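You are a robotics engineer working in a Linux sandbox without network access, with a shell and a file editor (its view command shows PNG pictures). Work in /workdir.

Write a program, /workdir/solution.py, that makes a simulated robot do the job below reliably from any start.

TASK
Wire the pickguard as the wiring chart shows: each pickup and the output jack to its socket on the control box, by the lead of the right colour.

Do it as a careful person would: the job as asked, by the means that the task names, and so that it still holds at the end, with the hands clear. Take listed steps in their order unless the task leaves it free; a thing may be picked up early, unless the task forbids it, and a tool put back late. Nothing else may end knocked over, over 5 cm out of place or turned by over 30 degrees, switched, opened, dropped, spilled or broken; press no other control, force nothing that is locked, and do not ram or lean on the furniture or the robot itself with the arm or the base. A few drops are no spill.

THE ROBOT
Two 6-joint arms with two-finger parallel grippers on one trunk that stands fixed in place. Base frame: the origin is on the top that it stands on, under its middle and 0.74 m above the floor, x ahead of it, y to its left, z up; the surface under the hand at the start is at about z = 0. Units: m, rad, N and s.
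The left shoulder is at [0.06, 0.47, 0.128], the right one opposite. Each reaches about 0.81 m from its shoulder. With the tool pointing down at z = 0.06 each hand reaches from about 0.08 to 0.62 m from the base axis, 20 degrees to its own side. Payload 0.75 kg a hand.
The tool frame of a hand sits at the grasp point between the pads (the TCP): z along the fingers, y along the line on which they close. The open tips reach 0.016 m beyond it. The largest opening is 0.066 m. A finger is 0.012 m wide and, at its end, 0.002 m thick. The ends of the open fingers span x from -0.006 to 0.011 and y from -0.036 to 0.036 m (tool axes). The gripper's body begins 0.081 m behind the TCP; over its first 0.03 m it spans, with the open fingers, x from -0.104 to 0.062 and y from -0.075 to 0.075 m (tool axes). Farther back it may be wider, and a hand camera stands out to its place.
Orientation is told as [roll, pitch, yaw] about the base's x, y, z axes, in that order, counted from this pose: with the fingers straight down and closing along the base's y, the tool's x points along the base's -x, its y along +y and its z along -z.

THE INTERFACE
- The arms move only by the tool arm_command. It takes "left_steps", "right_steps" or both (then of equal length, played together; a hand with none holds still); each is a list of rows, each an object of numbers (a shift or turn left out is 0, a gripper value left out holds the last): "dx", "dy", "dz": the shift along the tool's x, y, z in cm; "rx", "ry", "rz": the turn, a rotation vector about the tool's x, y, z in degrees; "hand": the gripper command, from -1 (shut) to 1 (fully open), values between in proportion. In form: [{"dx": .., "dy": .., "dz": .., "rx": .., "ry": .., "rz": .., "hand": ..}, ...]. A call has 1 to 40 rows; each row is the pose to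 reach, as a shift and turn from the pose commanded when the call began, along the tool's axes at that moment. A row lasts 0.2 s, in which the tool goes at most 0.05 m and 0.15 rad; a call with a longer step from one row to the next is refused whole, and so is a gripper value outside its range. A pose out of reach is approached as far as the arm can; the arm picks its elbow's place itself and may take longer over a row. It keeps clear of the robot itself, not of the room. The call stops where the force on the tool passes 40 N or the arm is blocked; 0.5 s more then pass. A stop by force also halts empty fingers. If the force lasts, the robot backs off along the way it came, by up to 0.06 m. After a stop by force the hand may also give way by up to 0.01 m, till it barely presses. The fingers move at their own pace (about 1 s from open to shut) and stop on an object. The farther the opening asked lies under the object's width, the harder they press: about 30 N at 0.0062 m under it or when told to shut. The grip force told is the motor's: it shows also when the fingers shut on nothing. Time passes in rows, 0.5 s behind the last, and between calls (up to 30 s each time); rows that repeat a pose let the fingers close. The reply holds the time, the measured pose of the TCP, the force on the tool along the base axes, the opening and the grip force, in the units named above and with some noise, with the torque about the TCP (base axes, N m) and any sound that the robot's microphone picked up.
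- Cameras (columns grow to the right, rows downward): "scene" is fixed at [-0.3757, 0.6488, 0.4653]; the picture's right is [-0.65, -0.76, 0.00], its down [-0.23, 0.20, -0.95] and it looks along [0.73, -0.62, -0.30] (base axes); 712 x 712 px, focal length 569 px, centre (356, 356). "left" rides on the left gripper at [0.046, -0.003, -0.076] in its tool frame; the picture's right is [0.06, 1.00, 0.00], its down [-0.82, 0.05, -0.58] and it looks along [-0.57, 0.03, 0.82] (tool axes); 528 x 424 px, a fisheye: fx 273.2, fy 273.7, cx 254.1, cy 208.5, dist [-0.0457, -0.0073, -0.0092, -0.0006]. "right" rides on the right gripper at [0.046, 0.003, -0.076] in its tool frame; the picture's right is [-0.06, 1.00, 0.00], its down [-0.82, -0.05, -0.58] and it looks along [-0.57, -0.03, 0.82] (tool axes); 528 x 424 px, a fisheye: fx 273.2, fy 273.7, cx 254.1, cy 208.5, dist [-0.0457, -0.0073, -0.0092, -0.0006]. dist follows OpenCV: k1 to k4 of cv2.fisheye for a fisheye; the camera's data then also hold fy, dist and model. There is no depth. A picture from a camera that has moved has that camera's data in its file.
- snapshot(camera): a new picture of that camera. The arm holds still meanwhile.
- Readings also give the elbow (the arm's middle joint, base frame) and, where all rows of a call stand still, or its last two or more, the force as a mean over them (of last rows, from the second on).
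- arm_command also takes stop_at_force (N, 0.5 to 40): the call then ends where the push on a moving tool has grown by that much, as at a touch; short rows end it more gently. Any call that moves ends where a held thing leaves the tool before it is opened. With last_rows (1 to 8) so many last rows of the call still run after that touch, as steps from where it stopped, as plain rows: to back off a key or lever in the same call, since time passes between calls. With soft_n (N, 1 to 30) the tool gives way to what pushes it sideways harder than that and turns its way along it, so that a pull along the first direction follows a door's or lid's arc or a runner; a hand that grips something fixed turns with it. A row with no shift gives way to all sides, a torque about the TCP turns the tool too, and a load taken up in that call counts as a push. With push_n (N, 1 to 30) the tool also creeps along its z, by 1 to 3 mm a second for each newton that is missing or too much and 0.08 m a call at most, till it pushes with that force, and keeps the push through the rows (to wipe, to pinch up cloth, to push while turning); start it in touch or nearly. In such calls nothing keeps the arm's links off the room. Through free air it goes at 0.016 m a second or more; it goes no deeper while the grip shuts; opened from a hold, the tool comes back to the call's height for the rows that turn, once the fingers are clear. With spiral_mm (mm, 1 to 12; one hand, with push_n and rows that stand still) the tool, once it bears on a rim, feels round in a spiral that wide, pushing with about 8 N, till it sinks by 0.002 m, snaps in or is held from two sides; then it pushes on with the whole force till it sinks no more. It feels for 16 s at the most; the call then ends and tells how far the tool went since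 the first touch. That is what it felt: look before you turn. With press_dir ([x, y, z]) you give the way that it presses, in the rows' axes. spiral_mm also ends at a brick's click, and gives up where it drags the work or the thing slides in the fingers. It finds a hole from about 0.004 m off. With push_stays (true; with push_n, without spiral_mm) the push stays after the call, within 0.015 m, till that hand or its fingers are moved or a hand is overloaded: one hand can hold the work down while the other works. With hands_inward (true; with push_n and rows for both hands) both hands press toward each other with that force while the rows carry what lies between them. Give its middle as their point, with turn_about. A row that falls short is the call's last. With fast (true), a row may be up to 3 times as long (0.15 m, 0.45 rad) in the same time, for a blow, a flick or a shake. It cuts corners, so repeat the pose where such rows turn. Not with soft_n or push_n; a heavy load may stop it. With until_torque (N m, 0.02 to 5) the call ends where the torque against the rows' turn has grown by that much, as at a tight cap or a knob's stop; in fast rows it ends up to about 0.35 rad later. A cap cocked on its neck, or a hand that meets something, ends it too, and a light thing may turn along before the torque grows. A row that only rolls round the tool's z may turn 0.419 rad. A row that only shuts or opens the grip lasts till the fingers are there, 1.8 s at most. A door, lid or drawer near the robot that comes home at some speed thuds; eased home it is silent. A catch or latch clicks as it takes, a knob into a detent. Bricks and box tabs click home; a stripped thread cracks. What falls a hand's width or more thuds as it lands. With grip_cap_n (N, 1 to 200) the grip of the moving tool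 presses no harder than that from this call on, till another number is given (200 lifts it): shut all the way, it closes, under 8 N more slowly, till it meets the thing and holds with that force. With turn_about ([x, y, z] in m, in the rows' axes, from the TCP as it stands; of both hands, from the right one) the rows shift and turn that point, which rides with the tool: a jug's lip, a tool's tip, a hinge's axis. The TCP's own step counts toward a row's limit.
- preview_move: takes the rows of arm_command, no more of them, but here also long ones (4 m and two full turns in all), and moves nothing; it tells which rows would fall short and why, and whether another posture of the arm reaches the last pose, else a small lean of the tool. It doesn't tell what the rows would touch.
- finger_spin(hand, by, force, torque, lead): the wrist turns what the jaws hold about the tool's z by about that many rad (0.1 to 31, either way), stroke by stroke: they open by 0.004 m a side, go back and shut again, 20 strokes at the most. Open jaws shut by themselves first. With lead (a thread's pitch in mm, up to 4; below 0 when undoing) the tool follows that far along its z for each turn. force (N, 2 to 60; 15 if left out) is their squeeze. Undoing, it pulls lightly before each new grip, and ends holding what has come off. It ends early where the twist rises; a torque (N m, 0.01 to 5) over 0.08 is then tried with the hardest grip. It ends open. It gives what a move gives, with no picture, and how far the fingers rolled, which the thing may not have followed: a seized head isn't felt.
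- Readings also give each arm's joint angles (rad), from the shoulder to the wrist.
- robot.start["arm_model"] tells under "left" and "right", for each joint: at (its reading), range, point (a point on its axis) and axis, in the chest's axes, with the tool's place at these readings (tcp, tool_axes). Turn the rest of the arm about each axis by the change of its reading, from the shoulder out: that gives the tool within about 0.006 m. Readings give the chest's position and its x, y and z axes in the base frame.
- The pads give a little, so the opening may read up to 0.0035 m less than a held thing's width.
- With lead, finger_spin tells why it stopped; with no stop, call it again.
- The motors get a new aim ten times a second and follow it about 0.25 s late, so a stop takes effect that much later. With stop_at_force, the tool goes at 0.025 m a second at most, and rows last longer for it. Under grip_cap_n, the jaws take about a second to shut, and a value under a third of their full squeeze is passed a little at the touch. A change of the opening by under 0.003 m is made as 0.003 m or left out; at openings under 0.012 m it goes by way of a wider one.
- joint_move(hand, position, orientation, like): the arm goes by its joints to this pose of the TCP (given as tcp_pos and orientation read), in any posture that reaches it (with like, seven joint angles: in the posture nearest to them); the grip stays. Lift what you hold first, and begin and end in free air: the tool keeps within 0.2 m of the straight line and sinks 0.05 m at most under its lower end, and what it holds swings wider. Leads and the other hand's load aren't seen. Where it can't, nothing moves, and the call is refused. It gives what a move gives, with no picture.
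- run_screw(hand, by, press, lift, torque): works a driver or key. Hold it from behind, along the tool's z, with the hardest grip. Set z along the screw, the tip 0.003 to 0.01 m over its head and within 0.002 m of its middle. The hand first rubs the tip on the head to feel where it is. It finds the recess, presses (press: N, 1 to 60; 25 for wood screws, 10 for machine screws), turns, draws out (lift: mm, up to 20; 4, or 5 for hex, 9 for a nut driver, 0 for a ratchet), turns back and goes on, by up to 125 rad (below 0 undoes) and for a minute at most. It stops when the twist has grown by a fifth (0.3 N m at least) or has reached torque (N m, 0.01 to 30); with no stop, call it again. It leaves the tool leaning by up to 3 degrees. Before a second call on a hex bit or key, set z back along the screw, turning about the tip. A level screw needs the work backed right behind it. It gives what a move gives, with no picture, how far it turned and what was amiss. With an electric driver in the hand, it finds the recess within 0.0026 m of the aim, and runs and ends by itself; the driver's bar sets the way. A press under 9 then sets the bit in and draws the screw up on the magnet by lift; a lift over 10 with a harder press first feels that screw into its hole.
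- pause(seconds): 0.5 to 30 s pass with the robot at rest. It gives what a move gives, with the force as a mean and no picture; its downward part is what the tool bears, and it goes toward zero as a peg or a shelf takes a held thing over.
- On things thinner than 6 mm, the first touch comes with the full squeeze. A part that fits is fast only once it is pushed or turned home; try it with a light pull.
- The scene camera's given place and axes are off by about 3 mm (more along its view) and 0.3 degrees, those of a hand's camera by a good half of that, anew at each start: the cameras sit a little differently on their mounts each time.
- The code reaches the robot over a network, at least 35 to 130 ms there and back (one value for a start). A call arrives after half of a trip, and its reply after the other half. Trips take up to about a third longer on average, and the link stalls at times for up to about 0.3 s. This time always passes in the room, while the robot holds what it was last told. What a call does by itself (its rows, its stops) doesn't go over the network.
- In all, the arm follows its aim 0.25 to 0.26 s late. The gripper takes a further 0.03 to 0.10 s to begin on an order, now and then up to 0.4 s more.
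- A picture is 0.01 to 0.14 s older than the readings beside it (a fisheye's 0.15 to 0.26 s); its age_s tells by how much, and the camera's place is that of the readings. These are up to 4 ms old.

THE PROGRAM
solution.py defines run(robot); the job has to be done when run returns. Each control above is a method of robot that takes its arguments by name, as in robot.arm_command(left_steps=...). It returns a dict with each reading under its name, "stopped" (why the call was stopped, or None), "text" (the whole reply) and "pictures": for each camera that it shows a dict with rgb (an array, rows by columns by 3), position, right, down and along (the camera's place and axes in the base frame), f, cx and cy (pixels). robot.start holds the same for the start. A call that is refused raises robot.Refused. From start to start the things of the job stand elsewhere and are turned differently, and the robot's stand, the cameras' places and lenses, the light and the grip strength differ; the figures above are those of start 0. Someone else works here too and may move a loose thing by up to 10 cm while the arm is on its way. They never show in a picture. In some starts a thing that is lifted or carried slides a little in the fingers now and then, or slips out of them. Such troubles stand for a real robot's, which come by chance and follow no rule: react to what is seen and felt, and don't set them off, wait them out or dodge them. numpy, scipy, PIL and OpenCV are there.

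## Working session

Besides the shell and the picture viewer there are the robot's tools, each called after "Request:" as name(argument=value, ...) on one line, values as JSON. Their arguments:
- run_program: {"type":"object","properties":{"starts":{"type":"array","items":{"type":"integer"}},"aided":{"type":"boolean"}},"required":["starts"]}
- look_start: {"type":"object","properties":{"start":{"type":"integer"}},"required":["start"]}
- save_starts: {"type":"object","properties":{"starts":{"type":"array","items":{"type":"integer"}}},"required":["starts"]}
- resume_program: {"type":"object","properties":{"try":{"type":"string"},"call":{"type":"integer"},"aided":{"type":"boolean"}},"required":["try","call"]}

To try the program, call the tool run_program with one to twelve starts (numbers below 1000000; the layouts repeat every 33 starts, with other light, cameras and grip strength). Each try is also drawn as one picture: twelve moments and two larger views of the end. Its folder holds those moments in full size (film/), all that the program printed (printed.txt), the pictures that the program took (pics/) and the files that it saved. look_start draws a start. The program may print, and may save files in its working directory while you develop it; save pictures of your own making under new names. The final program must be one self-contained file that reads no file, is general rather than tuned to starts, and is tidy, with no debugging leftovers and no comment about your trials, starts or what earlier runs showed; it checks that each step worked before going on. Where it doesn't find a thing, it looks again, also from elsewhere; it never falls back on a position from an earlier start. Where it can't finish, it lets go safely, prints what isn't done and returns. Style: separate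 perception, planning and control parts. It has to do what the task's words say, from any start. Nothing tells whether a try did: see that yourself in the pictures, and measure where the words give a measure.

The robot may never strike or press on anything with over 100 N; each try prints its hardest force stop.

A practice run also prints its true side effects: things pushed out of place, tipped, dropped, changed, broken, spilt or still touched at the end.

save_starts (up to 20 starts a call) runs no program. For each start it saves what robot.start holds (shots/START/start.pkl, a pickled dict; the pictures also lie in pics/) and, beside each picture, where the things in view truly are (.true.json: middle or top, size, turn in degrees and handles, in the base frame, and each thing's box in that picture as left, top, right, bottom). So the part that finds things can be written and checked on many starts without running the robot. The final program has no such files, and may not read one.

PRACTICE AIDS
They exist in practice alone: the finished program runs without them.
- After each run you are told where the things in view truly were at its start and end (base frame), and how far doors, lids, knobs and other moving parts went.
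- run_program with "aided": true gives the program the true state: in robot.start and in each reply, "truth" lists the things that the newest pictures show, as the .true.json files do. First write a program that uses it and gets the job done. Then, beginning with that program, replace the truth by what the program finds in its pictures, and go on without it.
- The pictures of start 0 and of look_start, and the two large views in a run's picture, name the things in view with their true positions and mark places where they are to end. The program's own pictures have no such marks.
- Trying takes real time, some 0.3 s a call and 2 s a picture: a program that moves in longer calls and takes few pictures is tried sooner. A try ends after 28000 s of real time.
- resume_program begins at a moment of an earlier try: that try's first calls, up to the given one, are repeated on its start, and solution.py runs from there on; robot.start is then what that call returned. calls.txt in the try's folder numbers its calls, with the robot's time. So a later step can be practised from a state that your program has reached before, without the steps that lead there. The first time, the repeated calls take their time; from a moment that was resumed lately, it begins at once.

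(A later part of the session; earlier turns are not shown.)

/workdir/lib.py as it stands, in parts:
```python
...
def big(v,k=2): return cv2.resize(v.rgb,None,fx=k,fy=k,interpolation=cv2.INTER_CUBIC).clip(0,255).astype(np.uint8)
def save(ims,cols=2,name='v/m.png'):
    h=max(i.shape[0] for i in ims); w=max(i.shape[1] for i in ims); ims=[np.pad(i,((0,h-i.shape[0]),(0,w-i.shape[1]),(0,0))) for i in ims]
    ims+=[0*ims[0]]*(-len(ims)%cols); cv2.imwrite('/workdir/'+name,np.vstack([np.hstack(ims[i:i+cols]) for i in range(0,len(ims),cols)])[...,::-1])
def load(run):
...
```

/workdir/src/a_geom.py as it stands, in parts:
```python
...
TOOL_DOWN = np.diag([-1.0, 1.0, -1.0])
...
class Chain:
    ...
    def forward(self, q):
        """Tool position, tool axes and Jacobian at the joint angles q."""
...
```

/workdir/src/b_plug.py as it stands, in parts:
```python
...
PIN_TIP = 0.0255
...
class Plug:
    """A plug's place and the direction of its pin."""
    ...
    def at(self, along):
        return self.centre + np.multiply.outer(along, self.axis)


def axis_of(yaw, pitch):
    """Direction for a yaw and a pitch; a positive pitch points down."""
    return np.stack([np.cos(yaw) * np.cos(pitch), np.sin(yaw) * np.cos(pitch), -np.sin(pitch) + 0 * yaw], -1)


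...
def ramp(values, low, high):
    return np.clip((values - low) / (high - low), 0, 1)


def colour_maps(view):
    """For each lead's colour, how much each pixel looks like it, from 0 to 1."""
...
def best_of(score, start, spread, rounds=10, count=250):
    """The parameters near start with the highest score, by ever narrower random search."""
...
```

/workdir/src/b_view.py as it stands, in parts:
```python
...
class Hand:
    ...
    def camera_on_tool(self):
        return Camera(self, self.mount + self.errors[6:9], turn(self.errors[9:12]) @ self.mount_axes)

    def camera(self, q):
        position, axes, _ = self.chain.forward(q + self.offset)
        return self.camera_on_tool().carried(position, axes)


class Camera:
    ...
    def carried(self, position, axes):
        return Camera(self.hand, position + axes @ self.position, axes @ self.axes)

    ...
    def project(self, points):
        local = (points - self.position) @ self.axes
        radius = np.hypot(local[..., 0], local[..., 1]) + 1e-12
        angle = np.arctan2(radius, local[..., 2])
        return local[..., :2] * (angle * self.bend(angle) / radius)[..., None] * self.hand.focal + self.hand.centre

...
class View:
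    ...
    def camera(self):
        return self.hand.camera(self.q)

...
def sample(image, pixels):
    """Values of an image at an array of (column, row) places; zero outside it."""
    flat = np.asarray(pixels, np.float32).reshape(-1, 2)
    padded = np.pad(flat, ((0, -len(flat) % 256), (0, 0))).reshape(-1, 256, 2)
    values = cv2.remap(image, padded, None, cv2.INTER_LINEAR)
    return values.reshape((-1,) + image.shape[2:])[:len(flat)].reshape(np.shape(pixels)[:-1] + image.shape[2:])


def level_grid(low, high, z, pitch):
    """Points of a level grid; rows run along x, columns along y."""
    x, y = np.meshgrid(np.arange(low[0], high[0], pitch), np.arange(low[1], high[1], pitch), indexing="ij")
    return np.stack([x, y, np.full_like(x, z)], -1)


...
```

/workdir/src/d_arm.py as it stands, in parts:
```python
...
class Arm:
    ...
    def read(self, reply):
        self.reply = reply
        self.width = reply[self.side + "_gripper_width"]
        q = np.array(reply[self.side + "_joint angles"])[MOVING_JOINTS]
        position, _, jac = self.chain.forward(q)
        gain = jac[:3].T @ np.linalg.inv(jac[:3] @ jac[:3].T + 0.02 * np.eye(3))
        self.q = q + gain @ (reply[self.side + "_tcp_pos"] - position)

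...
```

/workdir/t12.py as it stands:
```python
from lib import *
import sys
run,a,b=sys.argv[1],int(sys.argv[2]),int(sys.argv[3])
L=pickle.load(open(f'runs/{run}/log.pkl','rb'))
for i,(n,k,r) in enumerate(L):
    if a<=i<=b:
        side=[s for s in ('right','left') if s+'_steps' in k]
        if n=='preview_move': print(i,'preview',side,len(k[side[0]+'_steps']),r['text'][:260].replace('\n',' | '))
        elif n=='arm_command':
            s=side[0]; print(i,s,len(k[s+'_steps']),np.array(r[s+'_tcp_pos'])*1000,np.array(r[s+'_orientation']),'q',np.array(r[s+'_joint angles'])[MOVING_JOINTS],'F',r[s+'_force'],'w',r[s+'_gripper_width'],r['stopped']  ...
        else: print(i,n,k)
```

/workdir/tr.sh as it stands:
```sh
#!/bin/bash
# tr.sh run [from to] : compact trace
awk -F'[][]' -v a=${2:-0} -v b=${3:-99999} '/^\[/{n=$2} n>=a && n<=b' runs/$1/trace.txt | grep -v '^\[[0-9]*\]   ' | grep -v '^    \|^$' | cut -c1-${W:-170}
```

```bash
cd /workdir && W=135 ./tr.sh 018_start5 150 1330 | grep -v 'File\|Traceback\|~~\|\^^\|glide\|search' | cut -c1-135 | head -75
```

```text
[166] inspect 3 (271.2 -241.0 6.4 y99 p-0.1 s0.99) TRUE [ 271. -235.    5.] y100 t90
[166] grasp right False 0 [0.   0.   1.73] 0.0 0.022 blocked 1.0009123
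[169] grasp right False 0.4 [0.   0.4  1.73] 0.0 0.022 blocked 1.0004555
[170] grasp right False -0.4 [ 0.   -0.4   1.73] 0.0 0.022 blocked 1.000276
[187] inspect 3 (272.9 -297.3 6.4 y93 p3.5 s0.41) TRUE [ 271. -235.    5.] y100 t90
[193] STOP stopped in row 1 (right hand): the force on the tool passed its limit at 40 N (the readings are from after the stop); the co
[212] inspect 3 (271.2 -240.7 6.4 y99 p0.7 s0.98) TRUE [ 271. -235.    5.] y100 t90
[212] grasp right False 0 [0.   0.   1.74] 0.0 0.022 blocked 1.0004225
[215] grasp right False 0.4 [0.   0.4  1.74] 0.0 0.022 blocked 1.0003574
[216] grasp right False -0.4 [ 0.   -0.4   1.74] 0.0 0.022 blocked 1.0004667
[233] inspect 3 (273.0 -297.5 5.6 y93 p5.7 s0.42) TRUE [ 271. -235.    5.] y100 t90
[258] inspect 3 (271.2 -241.1 7.0 y99 p0.6 s0.99) TRUE [ 271. -235.    5.] y100 t90
[258] grasp right False 0 [0.   0.   1.73] 0.0 0.022 blocked 1.0004212
[261] grasp right False 0.4 [0.   0.4  1.73] 0.0 0.022 blocked 1.0006157
[262] grasp right False -0.4 [ 0.   -0.4   1.73] 0.0 0.022 blocked 1.0006115
[279] inspect 3 (270.3 -321.3 7.4 y70 p15.1 s0.39) TRUE [ 271. -235.    5.] y100 t90
[287] STOP stopped in row 1 (right hand): the force on the tool passed its limit at 40 N (the readings are from after the stop); the co
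[306] inspect 3 (271.8 -241.8 6.3 y99 p-3.9 s0.98) TRUE [ 271. -235.    5.] y100 t90
[306] grasp right True 0 [ 0.    0.   -1.41] 0.0 0.022 blocked 1.0046118
[311] grasp right True 0.4 [ 0.    0.4  -1.41] 0.0 0.022 blocked 1.0054617
[312] grasp right True -0.4 [ 0.   -0.4  -1.41] 0.0 0.022 blocked 1.0077322
[320] STOP stopped in row 1 (right hand): the force on the tool passed its limit at 52 N (the readings are from after the stop); the co
[415] inspect 3 (271.4 -241.2 6.5 y100 p-1.2 s0.97) TRUE [ 271. -235.    5.] y100 t90
[415] grasp right False 0.4 [0.   0.4  1.74] 0.0 0.017 blocked 1.03846
[416] grasp right False -0.4 [ 0.   -0.4   1.74] 0.004 0.017 blocked 1.0186062
[434] inspect 3 (280.7 -289.9 6.0 y284 p-8.5 s0.56) TRUE [ 271. -235.    5.] y100 t90
[447] inspect 3 (273.3 -306.4 3.9 y87 p11.2 s0.41) TRUE [ 271. -235.    5.] y100 t90
[448] grasp right False 0 [0.   0.   1.74] 0.004 0.017 blocked 1.0275295
[449] grasp right True 0 [ 0.   0.  -1.4] 0.0 0.022 blocked 1.0268674
[454] STOP stopped in row 1 (right hand): the force on the tool passed its limit at 41 N (the readings are from after the stop); the co
[455] STOP stopped in row 1 (right hand): the force on the tool passed its limit at 61 N (the readings are from after the stop); the co
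[474] inspect 3 (271.2 -241.1 6.7 y100 p-1.8 s0.99) TRUE [ 271. -235.    5.] y100 t90
[474] grasp right False 0.4 [0.   0.4  1.74] 0.002 0.022 blocked 1.0454606
[491] inspect 3 (274.3 -307.3 0.4 y84 p24.6 s0.41) TRUE [ 271. -235.    5.] y100 t90
[492] grasp right False 0 [0.   0.   1.74] 0.002 0.017 blocked 1.0302651
[493] grasp right True 0 [ 0.   0.  -1.4] 0.004 0.022 blocked 1.030956
[494] grasp right False -0.4 [ 0.   -0.4   1.74] 0.004 0.017 blocked 1.0298431
[519] inspect 3 (271.9 -241.8 6.8 y99 p-4.1 s0.98) TRUE [ 271. -235.    5.] y100 t90
[519] grasp right True 0.4 [ 0.    0.4  -1.41] -0.002 0.022 blocked 1.0039263
[520] grasp right True -0.4 [ 0.   -0.4  -1.41] 0.0 0.022 blocked 1.0002831
[534] inspect 3 (273.0 -297.5 5.3 y92 p3.5 s0.41) TRUE [ 271. -235.    5.] y100 t90
[535] grasp right False 0 [0.   0.   1.74] 0.0 0.022 blocked 1.0
[536] grasp right True 0 [ 0.    0.   -1.41] -0.002 0.022 blocked 1.0001799
[537] grasp right False 0.4 [0.   0.4  1.74] 0.0 0.022 blocked 1.0
[538] grasp right False -0.4 [ 0.   -0.4   1.74] 0.0 0.022 blocked 1.0
[564] inspect 3 (195.4 -22.4 5.6 y73 p-1.2 s1.00) TRUE [196. -16.   5.] y73 t90
[564] grasp right False 0 [0.   0.   1.28] 0.0 0.022 blocked 0.0033139028
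[574] shut 0.0092 [ -1.35  -3.03 -10.67] (-1.3 0.0 -11.0 y0 p0.5 s0.00)
[581] held yellow M 0.0092 (-1.3 0.0 -11.0 y0 p0.5 s0.00) hand [ 292.85 -253.07   48.66] TRUE [ 294. -249.   38.] y0 t90
[606] gap M [0.18 0.13 7.39] [1.]
[623] inspect 3 (178.6 -65.3 5.3 y101 p-2.7 s1.00) TRUE [178. -59.   5.] y102 t90
[623] grasp right False 0 [0.   0.   1.77] 0.0 0.022 blocked 0.0
[635] shut 0.0092 [ -0.05   0.16 -10.54] (-0.1 0.0 -11.0 y0 p-0.2 s0.00)
[642] held yellow MIDDLE 0.0092 (-0.1 0.0 -11.0 y0 p-0.2 s0.00) hand [ 293.52 -108.15   48.61] TRUE [ 296. -105.   38.] y0 t90
[668] gap MIDDLE [ 0.06 -0.11 -1.32] [1.]
[686] inspect 3 (230.1 -508.2 6.5 y174 p-4.2 s0.97) TRUE [ 228. -504.    5.] y174 t90
[686] grasp right True 0 [ 0.    0.   -0.11] 0.004 0.022 blocked 0.01643058
[696] STOP stopped in row 1 (right hand): the force on the tool passed its limit at 40 N (the readings are from after the stop); the co
[697] shut 0.0092 [  3.17  -3.05 -10.1 ] (3.2 0.0 -11.0 y0 p0.2 s0.00)
[702] laid [ 234.02 -340.34   18.15] [ 0.   -0.01 -1.58] 0.0088
[721] inspect 3 (232.9 -345.9 5.7 y109 p-0.3 s0.87) TRUE [ 233. -340.    6.] y109 t90
[721] grasp right False 0 [0.  0.  1.9] -0.002 0.017 blocked 0.07348482
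[728] grasp right False 0.4 [0.  0.4 1.9] -0.002 0.017 blocked 0.07669155
[738] shut 0.0095 [  0.92   3.61 -11.  ] (0.9 0.0 -11.0 y0 p0.0 s0.00)
[745] held red JACK 0.0095 (0.9 0.0 -11.0 y0 p0.0 s0.00) hand [ 290.82 -412.68   48.88] TRUE [ 295. -409.   39.] y1 t89
[774] gap JACK [-0.75 -0.27 -4.25] [1.]
[800] inspect 3 (211.2 -533.1 5.4 y218 p-6.2 s0.98) TRUE [ 209. -531.    5.] y217 t90
[800] grasp right False -0.4 [ 0.   -0.4  -2.49] 0.0 0.022 blocked 0.0
[810] STOP stopped in row 1 (right hand): the force on the tool passed its limit at 40 N (the readings are from after the stop); the co
[810] shut 0.0112 [  0.51   2.79 -13.41] (0.5 0.0 -11.4 y0 p23.1 s0.00)
[814] laid [ 230.87 -337.36   20.71] [ 0.   -0.4  -1.04] 0.0109
[839] inspect 3 (208.4 -528.9 5.7 y209 p-3.7 s0.94) TRUE [ 207. -527.    5.] y210 t90
[839] grasp right True 0.4 [0.   0.4  0.51] 0.0 0.022 blocked 0.002091144
[850] shut 0.0092 [ -1.39  -4.42 -10.76] (-1.4 0.0 -11.0 y0 p-23.0 s0.00)
[855] laid [ 231.04 -336.34   18.14] [-0.    0.41  2.09] 0.0092
```

```bash
cd /workdir && cat > t16.py <<'E'
from lib import *
import sys
# t16 run colour [from to]: truth changes of a lead's plugs, with pictures
run,col=sys.argv[1:3]; a,b_=(int(sys.argv[3]),int(sys.argv[4])) if len(sys.argv)>3 else (0,9999)
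L,H,V,b=load(run); last=[]
for v in V:
    t=sorted([((np.array(t['centre'])*1000).round().astype(int).tolist(),int(t['yaw']+90),t['tilt']) for t in v.truth if t['name']==col+' plug'])
    if a<=v.n<=b_ and any(all(np.linalg.norm(np.subtract(p[0],q[0]))>6 for q in last) for p in t): print(v.n,t)
    if len(t)==2 or not last: last=t
    else: last=last[-2:]+t
E
cat > pv.py <<'E'
from lib import *
import sys
# pv run n1 n2 ... : pictures of a run
L,H,V,b=load(sys.argv[1]); ims=[]
for n in sys.argv[2:]:
    v=min(V,key=lambda v:abs(v.n-int(n))); im=(255*(big(v,1.2)/255.)**.8).astype(np.uint8); cv2.putText(im,str(v.n),(4,22),0,.8,(255,0,255),2); ims.append(im)
save(ims,3)
E
python3 t16.py 018_start5 blue; python3 t16.py 018_start5 red; python3 pv.py 018_start5 96 166 870 960 1200 1222;  W=135 ./tr.sh 018_start5 856 1330 | grep -v 'File\|Traceback\|~~\|\^^\|glide\|search\|held' | cut -c1-125 | head -40
```

```text
6 [([210, -238, 5], 75, 90), ([250, -249, 5], 75, 90)]
126 [([253, -249, 5], 69, 90), ([294, -284, 38], 0, 90)]
143 [([271, -235, 5], 100, 90), ([344, -284, 38], 0, 91)]
820 [([272, -207, 5], 91, 90), ([344, -284, 38], 0, 91)]
1046 [([269, -211, 5], 90, 90), ([344, -284, 38], 0, 90)]
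6 [([223, -546, 5], 174, 90), ([228, -504, 5], 174, 90)]
708 [([213, -539, 5], 237, 90), ([233, -340, 6], 109, 90)]
745 [([217, -534, 5], 237, 90), ([295, -409, 39], 1, 89)]
768 [([209, -531, 5], 218, 90), ([344, -410, 39], 0, 88)]
862 [([224, -347, 5], 215, 90), ([344, -410, 39], 0, 89)]
897 [([233, -345, 6], 232, 85), ([344, -410, 39], 0, 90)]
1046 [([239, -293, 8], -87, 82), ([344, -409, 38], -1, 90)]
1079 [([302, -318, 42], -1, 85), ([343, -410, 38], -1, 90)]
1091 [([335, -318, 41], 0, 82), ([343, -410, 38], -1, 90)]
1096 [([303, -320, 43], 0, 82), ([343, -410, 38], -1, 90)]
1107 [([334, -318, 42], 0, 79), ([343, -410, 38], -1, 90)]
1112 [([302, -318, 40], 0, 81), ([343, -410, 38], -1, 90)]
1123 [([330, -318, 39], 0, 79), ([343, -410, 38], 0, 90)]
1128 [([302, -317, 40], 0, 80), ([343, -410, 38], 0, 90)]
1141 [([336, -317, 41], -1, 82), ([343, -410, 38], 0, 90)]
1149 [([308, -319, 38], 2, 82), ([343, -410, 38], 0, 90)]
1169 [([343, -410, 38], 0, 90), ([346, -315, 49], 0, 14)]
1176 [([330, -308, 35], -14, 70), ([343, -410, 38], 0, 90)]
1222 [([295, -319, 36], 1, 82), ([343, -410, 38], 0, 90)]
1235 [([330, -317, 36], 1, 82), ([343, -410, 38], 0, 90)]
1240 [([294, -318, 39], 0, 83), ([343, -410, 38], 0, 90)]
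1252 [([330, -317, 38], 0, 82), ([343, -410, 38], 0, 90)]
1257 [([295, -319, 36], 0, 82), ([343, -410, 38], 0, 90)]
1270 [([330, -318, 35], 0, 81), ([343, -410, 38], 0, 90)]
1275 [([294, -317, 36], 0, 82), ([343, -410, 38], 0, 90)]
1289 [([330, -316, 37], 0, 82), ([343, -410, 38], 0, 90)]
1294 [([294, -320, 36], 0, 82), ([343, -410, 38], 0, 90)]
1307 [([330, -319, 36], 0, 81), ([343, -410, 38], 0, 90)]
1312 [([294, -318, 40], 0, 82), ([343, -410, 38], 0, 90)]
1327 [([334, -318, 41], 0, 83), ([343, -410, 38], 0, 90)]
1332 [([295, -317, 34], 0, 83), ([343, -410, 38], 0, 90)]
1345 [([330, -318, 34], 0, 81), ([343, -410, 38], 0, 90)]
1357 [([239, -332, 8], 21, 74), ([343, -410, 38], 0, 90)]
[875] inspect 3 (225.8 -349.6 6.4 y216 p-2.6 s0.90) TRUE [ 224. -347.    5.] y215 t90
[875] grasp right True 0 [0.   0.   0.62] 0.0 0.022 blocked 1.2516616e-06
[885] shut 0.0092 [ -0.82  -1.25 -10.44] (-0.8 0.0 -11.0 y0 p0.4 s0.00)
[890] laid [ 234.03 -338.38   18.46] [-0.01  0.    2.1 ] 0.0092
[910] inspect 3 (234.0 -346.8 8.0 y232 p-0.3 s0.94) TRUE [ 233. -345.    6.] y232 t85
[910] grasp right True 0.4 [0.   0.4  0.91] 0.004 0.022 blocked 0.10093277
[911] grasp right True -0.4 [ 0.   -0.4   0.91] 0.004 0.022 blocked 0.10958448
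[912] grasp right True 0 [0.   0.   0.91] 0.004 0.022 blocked 0.111290716
[923] shut 0.0092 [ 3.54 -0.42 -9.38] (3.5 0.0 -11.0 y0 p-22.7 s0.00)
[928] laid [ 231.1  -334.15   18.91] [0.  0.4 2.1] 0.0088
[1026] inspect 3 (235.3 -344.0 9.4 y235 p10.9 s0.94) TRUE [ 234. -342.    7.] y235 t79
[1026] grasp right True 0 [ 0.   -0.19  0.97] 0.0 0.022 blocked 1.8845614e-05
[1035] shut 0.0092 [ -0.51   0.18 -11.  ] (-0.5 0.0 -11.0 y0 p22.0 s0.00)
[1039] laid [ 233.44 -280.11   18.18] [-0.   0.   2.1] 0.0092
[1059] inspect 3 (238.5 -295.7 8.7 y276 p4.8 s0.92) TRUE [ 239. -293.    8.] y-87 t82
[1059] grasp right False 0 [ 0.    0.   -1.47] 0.002 0.017 blocked 0.12096414
[1062] grasp right False 0.4 [ 0.    0.4  -1.47] 0.002 0.017 blocked 0.10793936
[1072] shut 0.0092 [ -1.56   1.22 -10.54] (-1.6 0.0 -11.0 y0 p-0.2 s0.00)
[1176] gap OUT [13.47  0.78 50.07] [0.1]
[1180] gap OUT [-1.57  0.8  69.68] [-0.01]
[1184] gap OUT [ 0.24  1.48 47.75] [-0.01]
[1205] inspect 3 (328.1 -310.9 36.6 y342 p19.1 s1.00) TRUE [ 330. -308.   35.] y-14 t70
[1205] grasp right False 0 [ 0.    0.33 -0.32] 0.0 0.022 blocked 0.0
[1215] shut 0.0095 [  0.56  -0.2  -10.29] (0.6 0.0 -10.3 y0 p-0.3 s0.00)
```

View /workdir/v/m.png

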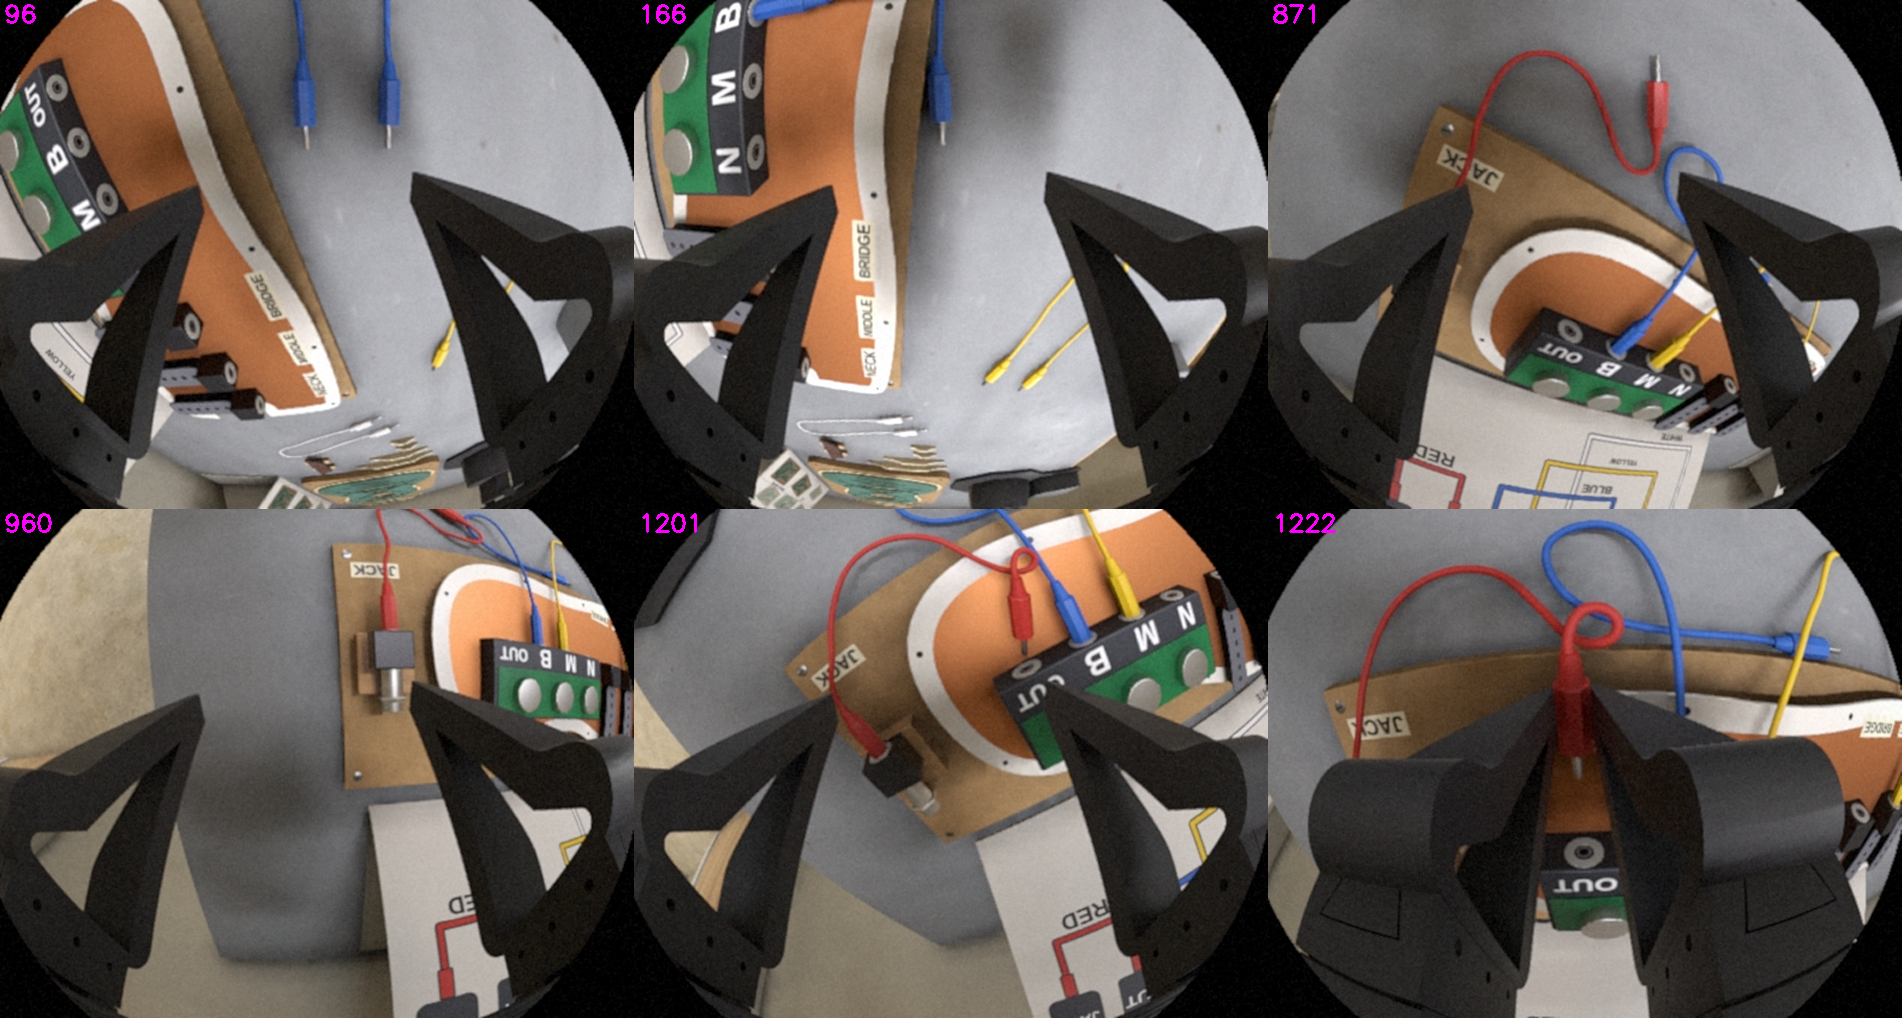

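```bash
cd /workdir
cat > src/b_qheld.py <<'E'


# ============================================================================
# Perception: the plug between the fingers
# ============================================================================

def pin_probes(margin):
    """Points inside (weight above 0) and outside the pin's outline in the picture: along, across, upward, weight."""
    probes = [(0.0275 - 1.3 * margin, 0, 0, 5), (0.0275 + 1.3 * margin, 0, 0, -5)]
    for along, side in itertools.product((0.020, 0.0225, 0.025), (-1, 1)):
        probes += [(along, side * (0.0016 - margin), 0, 1), (along, side * (0.0016 + margin), 0, -1)]
    return np.array(probes)


def boot_probes(margin):
    """The same for the boot and the body's shoulder."""
    probes = []
    for side in (-1, 1):
        for along, radius in ((-0.015, 0.0035), (-0.017, 0.0031), (-0.019, 0.0028)):
            probes += [(along, side * (radius - margin), 0, 1), (along, side * (radius + margin), 0, -1)]
        for along, across, upward in ((-0.0212, 0.0021, -0.0012), (-0.0112, 0.0046, -0.002)):
            probes += [(along + margin, side * across, upward, 2), (along - margin, side * across, upward, -2)]
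    return np.array(probes)


class Hold:
    """What the hand's camera shows of a held plug whose pin is over the board."""

    def __init__(self, view, colour, expected):
        self.camera = view.hand.camera_on_tool().carried(np.zeros(3), TOOL_DOWN)
        self.expected = expected
        logs = np.log(cv2.GaussianBlur(view.rgb, (0, 0), 0.8) + 8)
        warmth = logs[..., 0] - logs[..., 2]
        ahead = self.camera.project(level_grid((0.028, -0.004), (0.036, 0.004), expected.centre[2], 0.001))
        self.metal = ramp(1 - warmth / max(np.percentile(sample(warmth, ahead), 75), 0.2), 0, 0.7)
        self.coloured = colour_maps(view)[colour]

    def scores(self, x, margin):
        """How well the pin and the boot fit, for rows of the plug's place and pitch in the hand frame."""
        axes = axis_of(0 * x[:, 3], x[:, 3])
        left = np.broadcast_to([0, 1, 0], axes.shape)
        frames = np.stack([axes, left, np.cross(axes, left)], 1)
        return np.array([sample(signal, self.camera.project(x[:, None, :3] + probes[:, :3] @ frames))
                         @ probes[:, 3] * 2 / np.abs(probes[:, 3]).sum()
                         for signal, probes in ((self.metal, pin_probes(margin)), (self.coloured, boot_probes(margin)))])

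    def plug(self, tilted):
        """The plug in the hand frame; the expected one if the picture is unclear.

        One picture shows that the pin's tip is off its height, but not why: tilted says whether to
        put that down to a tilt or to a shift. A difference within the noise is left out.
        """
        start = np.r_[self.expected.centre, self.expected.pitch]
        free, unit_size = np.array([1, 1, not tilted, tilted]), np.array([0.004, 0.001, 0.0025, 0.1])

        def score(x, margin):
            return self.scores(x, margin).mean(0) - 0.012 * (((x - start) / unit_size) ** 2).sum(1)

        x, _ = best_of(lambda x: score(x, 0.0013), start, 1.2 * free * unit_size, 6, 600)
        x, _ = best_of(lambda x: score(x, 0.0006), x, 0.3 * free * unit_size, 6, 200)
        pin, boot = self.scores(x[None], 0.001)[:, 0]
        if pin < 0.6 or boot < 0.5:
            return self.expected
        x[2:] -= np.clip(x - start, -0.25 * unit_size, 0.25 * unit_size)[2:]
        return Plug(x[:3], 0.0, x[3], min(pin, boot))
E
cat > t14.py <<'E'
from lib import *
exec(open('src/b_qheld.py').read())
D=pickle.load(open('held.pkl','rb')); E=[]
for d in D:
    if d['width']>.0105: continue
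    p=d['prior']; p.centre[2]=-0.0105; h=Hold(d['v'],d['colour'],p); a,b=h.plug(True),h.plug(False)
    tp=np.sign(90-d['tilt'])*np.hypot(90-d['tilt'],np.degrees(d['yaw'])*(abs(90-d['tilt'])>2)); tz=(d['c'][2]-PIN_TIP*np.sin(np.radians(tp)))*1000
    e=[p.at(PIN_TIP)[2]*1000-tz,a.at(PIN_TIP)[2]*1000-tz,b.at(PIN_TIP)[2]*1000-tz,(a.centre[0]-p.centre[0])*1000,(a.centre[0]-d['c'][0])*1000]; E.append(e)
    if max(map(abs,e[:3]))>1.3 or a.score<.7: print('%-7s %-6s true %s p%3.0f | tip err prior %4.1f | tilt: x%5.1f p%5.1f err %4.1f s%.2f | shift: z%5.1f err %4.1f s%.2f'%(d['name'],d['colour'],(d['c']*1000).round(1),tp,e[0],a.centre[0]*1000,np.degrees(a.pitch),e[1],a.score,b.centre[2]*1000,e[2],b.score))
E=np.array(E); print(len(E),np.median(E,0),np.median(abs(E-np.median(E,0)),0)*1.48,E.std(0))
E
python3 t14.py
```

```text
1/208   blue   true [ 0.4 -0.5 -9.4] p -1 | tip err prior -1.6 | tilt: x  0.5 p  0.1 err -1.6 s0.81 | shift: z-10.5 err -1.6 s0.80
2/647   red    true [ 0.1 -0.1 -8.7] p -6 | tip err prior -4.5 | tilt: x -0.4 p -1.9 err -3.8 s0.90 | shift: z -9.0 err -3.1 s0.89
2/819   red    true [ -3.1  -0.4 -11.4] p-18 | tip err prior -7.0 | tilt: x -3.8 p -6.3 err -4.0 s0.86 | shift: z -6.1 err -2.5 s0.85
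2/1085  white  true [ -1.3  -0.5 -10.5] p  0 | tip err prior -0.0 | tilt: x  0.2 p  0.0 err -0.0 s0.00 | shift: z-10.5 err -0.0 s0.00
3/239   blue   true [-2.2  1.2 -9. ] p  0 | tip err prior -1.5 | tilt: x -0.1 p -0.1 err -1.5 s0.85 | shift: z-10.0 err -1.0 s0.86
3/532   red    true [ -1.8   0.2 -11.8] p  1 | tip err prior  1.8 | tilt: x -3.2 p  1.7 err  1.0 s0.79 | shift: z-12.7 err -0.4 s0.77
3/706   white  true [  0.4   0.7 -16.1] p  0 | tip err prior  5.7 | tilt: x -1.2 p  5.5 err  3.2 s0.81 | shift: z-16.8 err -0.5 s0.88
3/789   white  true [ -2.9   0.8 -11.7] p  7 | tip err prior  4.4 | tilt: x -1.3 p  6.4 err  1.4 s0.89 | shift: z-16.5 err -1.6 s0.81
4/258   yellow true [ -1.7   0.1 -14.5] p  0 | tip err prior  3.8 | tilt: x -2.5 p  3.8 err  2.3 s0.94 | shift: z-13.3 err  1.0 s0.92
5/1079  red    true [ 6.2  0.2 -6.4] p  5 | tip err prior -1.7 | tilt: x  7.7 p -0.2 err -1.7 s0.69 | shift: z-10.7 err -1.9 s0.69
5/1222  red    true [  0.7  -0.5 -11.8] p  8 | tip err prior  5.0 | tilt: x -0.5 p  4.9 err  2.7 s0.63 | shift: z-15.1 err  0.4 s0.60
6/750   red    true [  1.5  -0.  -13.1] p  1 | tip err prior  3.2 | tilt: x -0.1 p  1.2 err  2.5 s0.68 | shift: z-12.3 err  1.4 s0.67
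6/1096  white  true [ -0.2   0.8 -12.7] p -1 | tip err prior  1.8 | tilt: x  0.5 p -0.0 err  1.7 s0.82 | shift: z-11.3 err  1.0 s0.83
8/513   red    true [ -0.6   1.2 -10. ] p  0 | tip err prior -0.7 | tilt: x  0.3 p  0.3 err -0.7 s0.70 | shift: z-10.5 err -0.7 s0.69
8/678   white  true [ -0.7   1.6 -11.8] p  1 | tip err prior  1.5 | tilt: x -3.5 p  3.6 err  0.2 s0.84 | shift: z-13.5 err -1.5 s0.85
61 [-0.39 -0.33 -0.4   0.    0.08] [0.72 0.68 0.71 1.05 1.16] [1.82 1.19 0.79 1.6  1.06]
```

```bash
cd /workdir && cp -r src src_018 && python3 - <<'E'
from lib import *
L,H,V,b=load('018_start1'); c=H['right'].chain
print(c.points, c.tcp, c.rest)
for q3 in (.25,.31,.4,.5):
    p,a,_=c.forward(np.array([0,1.0,q3,0,1.8,0])); print(q3,[round(float(np.linalg.norm(p-l*a[:,2]-c.points[1]*[0,0,1]-c.points[0]*[1,1,0])),4) for l in (.19,.2,.21)], p, a[:,2])
E
grep -h 'grasp\|search blue' runs/018_start5/trace.txt | head -4 | cut -c1-150
```

```text
[[ 0.06 -0.47  0.08]
 [ 0.06 -0.47  0.13]
 [ 0.06 -0.47  0.43]
 [ 0.22 -0.35  0.49]
 [ 0.3  -0.3   0.52]
 [ 0.29 -0.3   0.41]] [ 0.29 -0.3   0.32] [ 0.63 -0.18  1.47 -0.    1.87  0.63]
0.25 [0.6032, 0.6056, 0.6082] [ 0.65 -0.47  0.14] [ 0.09 -0.   -1.  ]
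0.31 [0.6021, 0.6049, 0.6078] [ 0.64 -0.47  0.12] [ 0.03 -0.   -1.  ]
0.4 [0.5995, 0.6027, 0.606] [ 0.63 -0.47  0.09] [-0.06 -0.   -1.  ]
0.5 [0.5952, 0.5989, 0.6027] [ 0.61 -0.47  0.06] [-0.16 -0.   -0.99]
[83] search blue ['(209.0 -244.0 5.0 y75 p0.0 s0.97)', '(249.4 -255.1 5.0 y75 p0.0 s0.95)']
[96] grasp right False 0 [0.   0.   1.32] -0.002 0.022 blocked 0.03266683
[109] grasp right False 0 [0.   0.   1.31] -0.002 0.017 blocked 0.012661257
[153] search blue ['(271.8 -241.2 5.0 y100 p0.0 s0.96)', '(272.8 -309.9 5.0 y88 p0.0 s0.51)']
```

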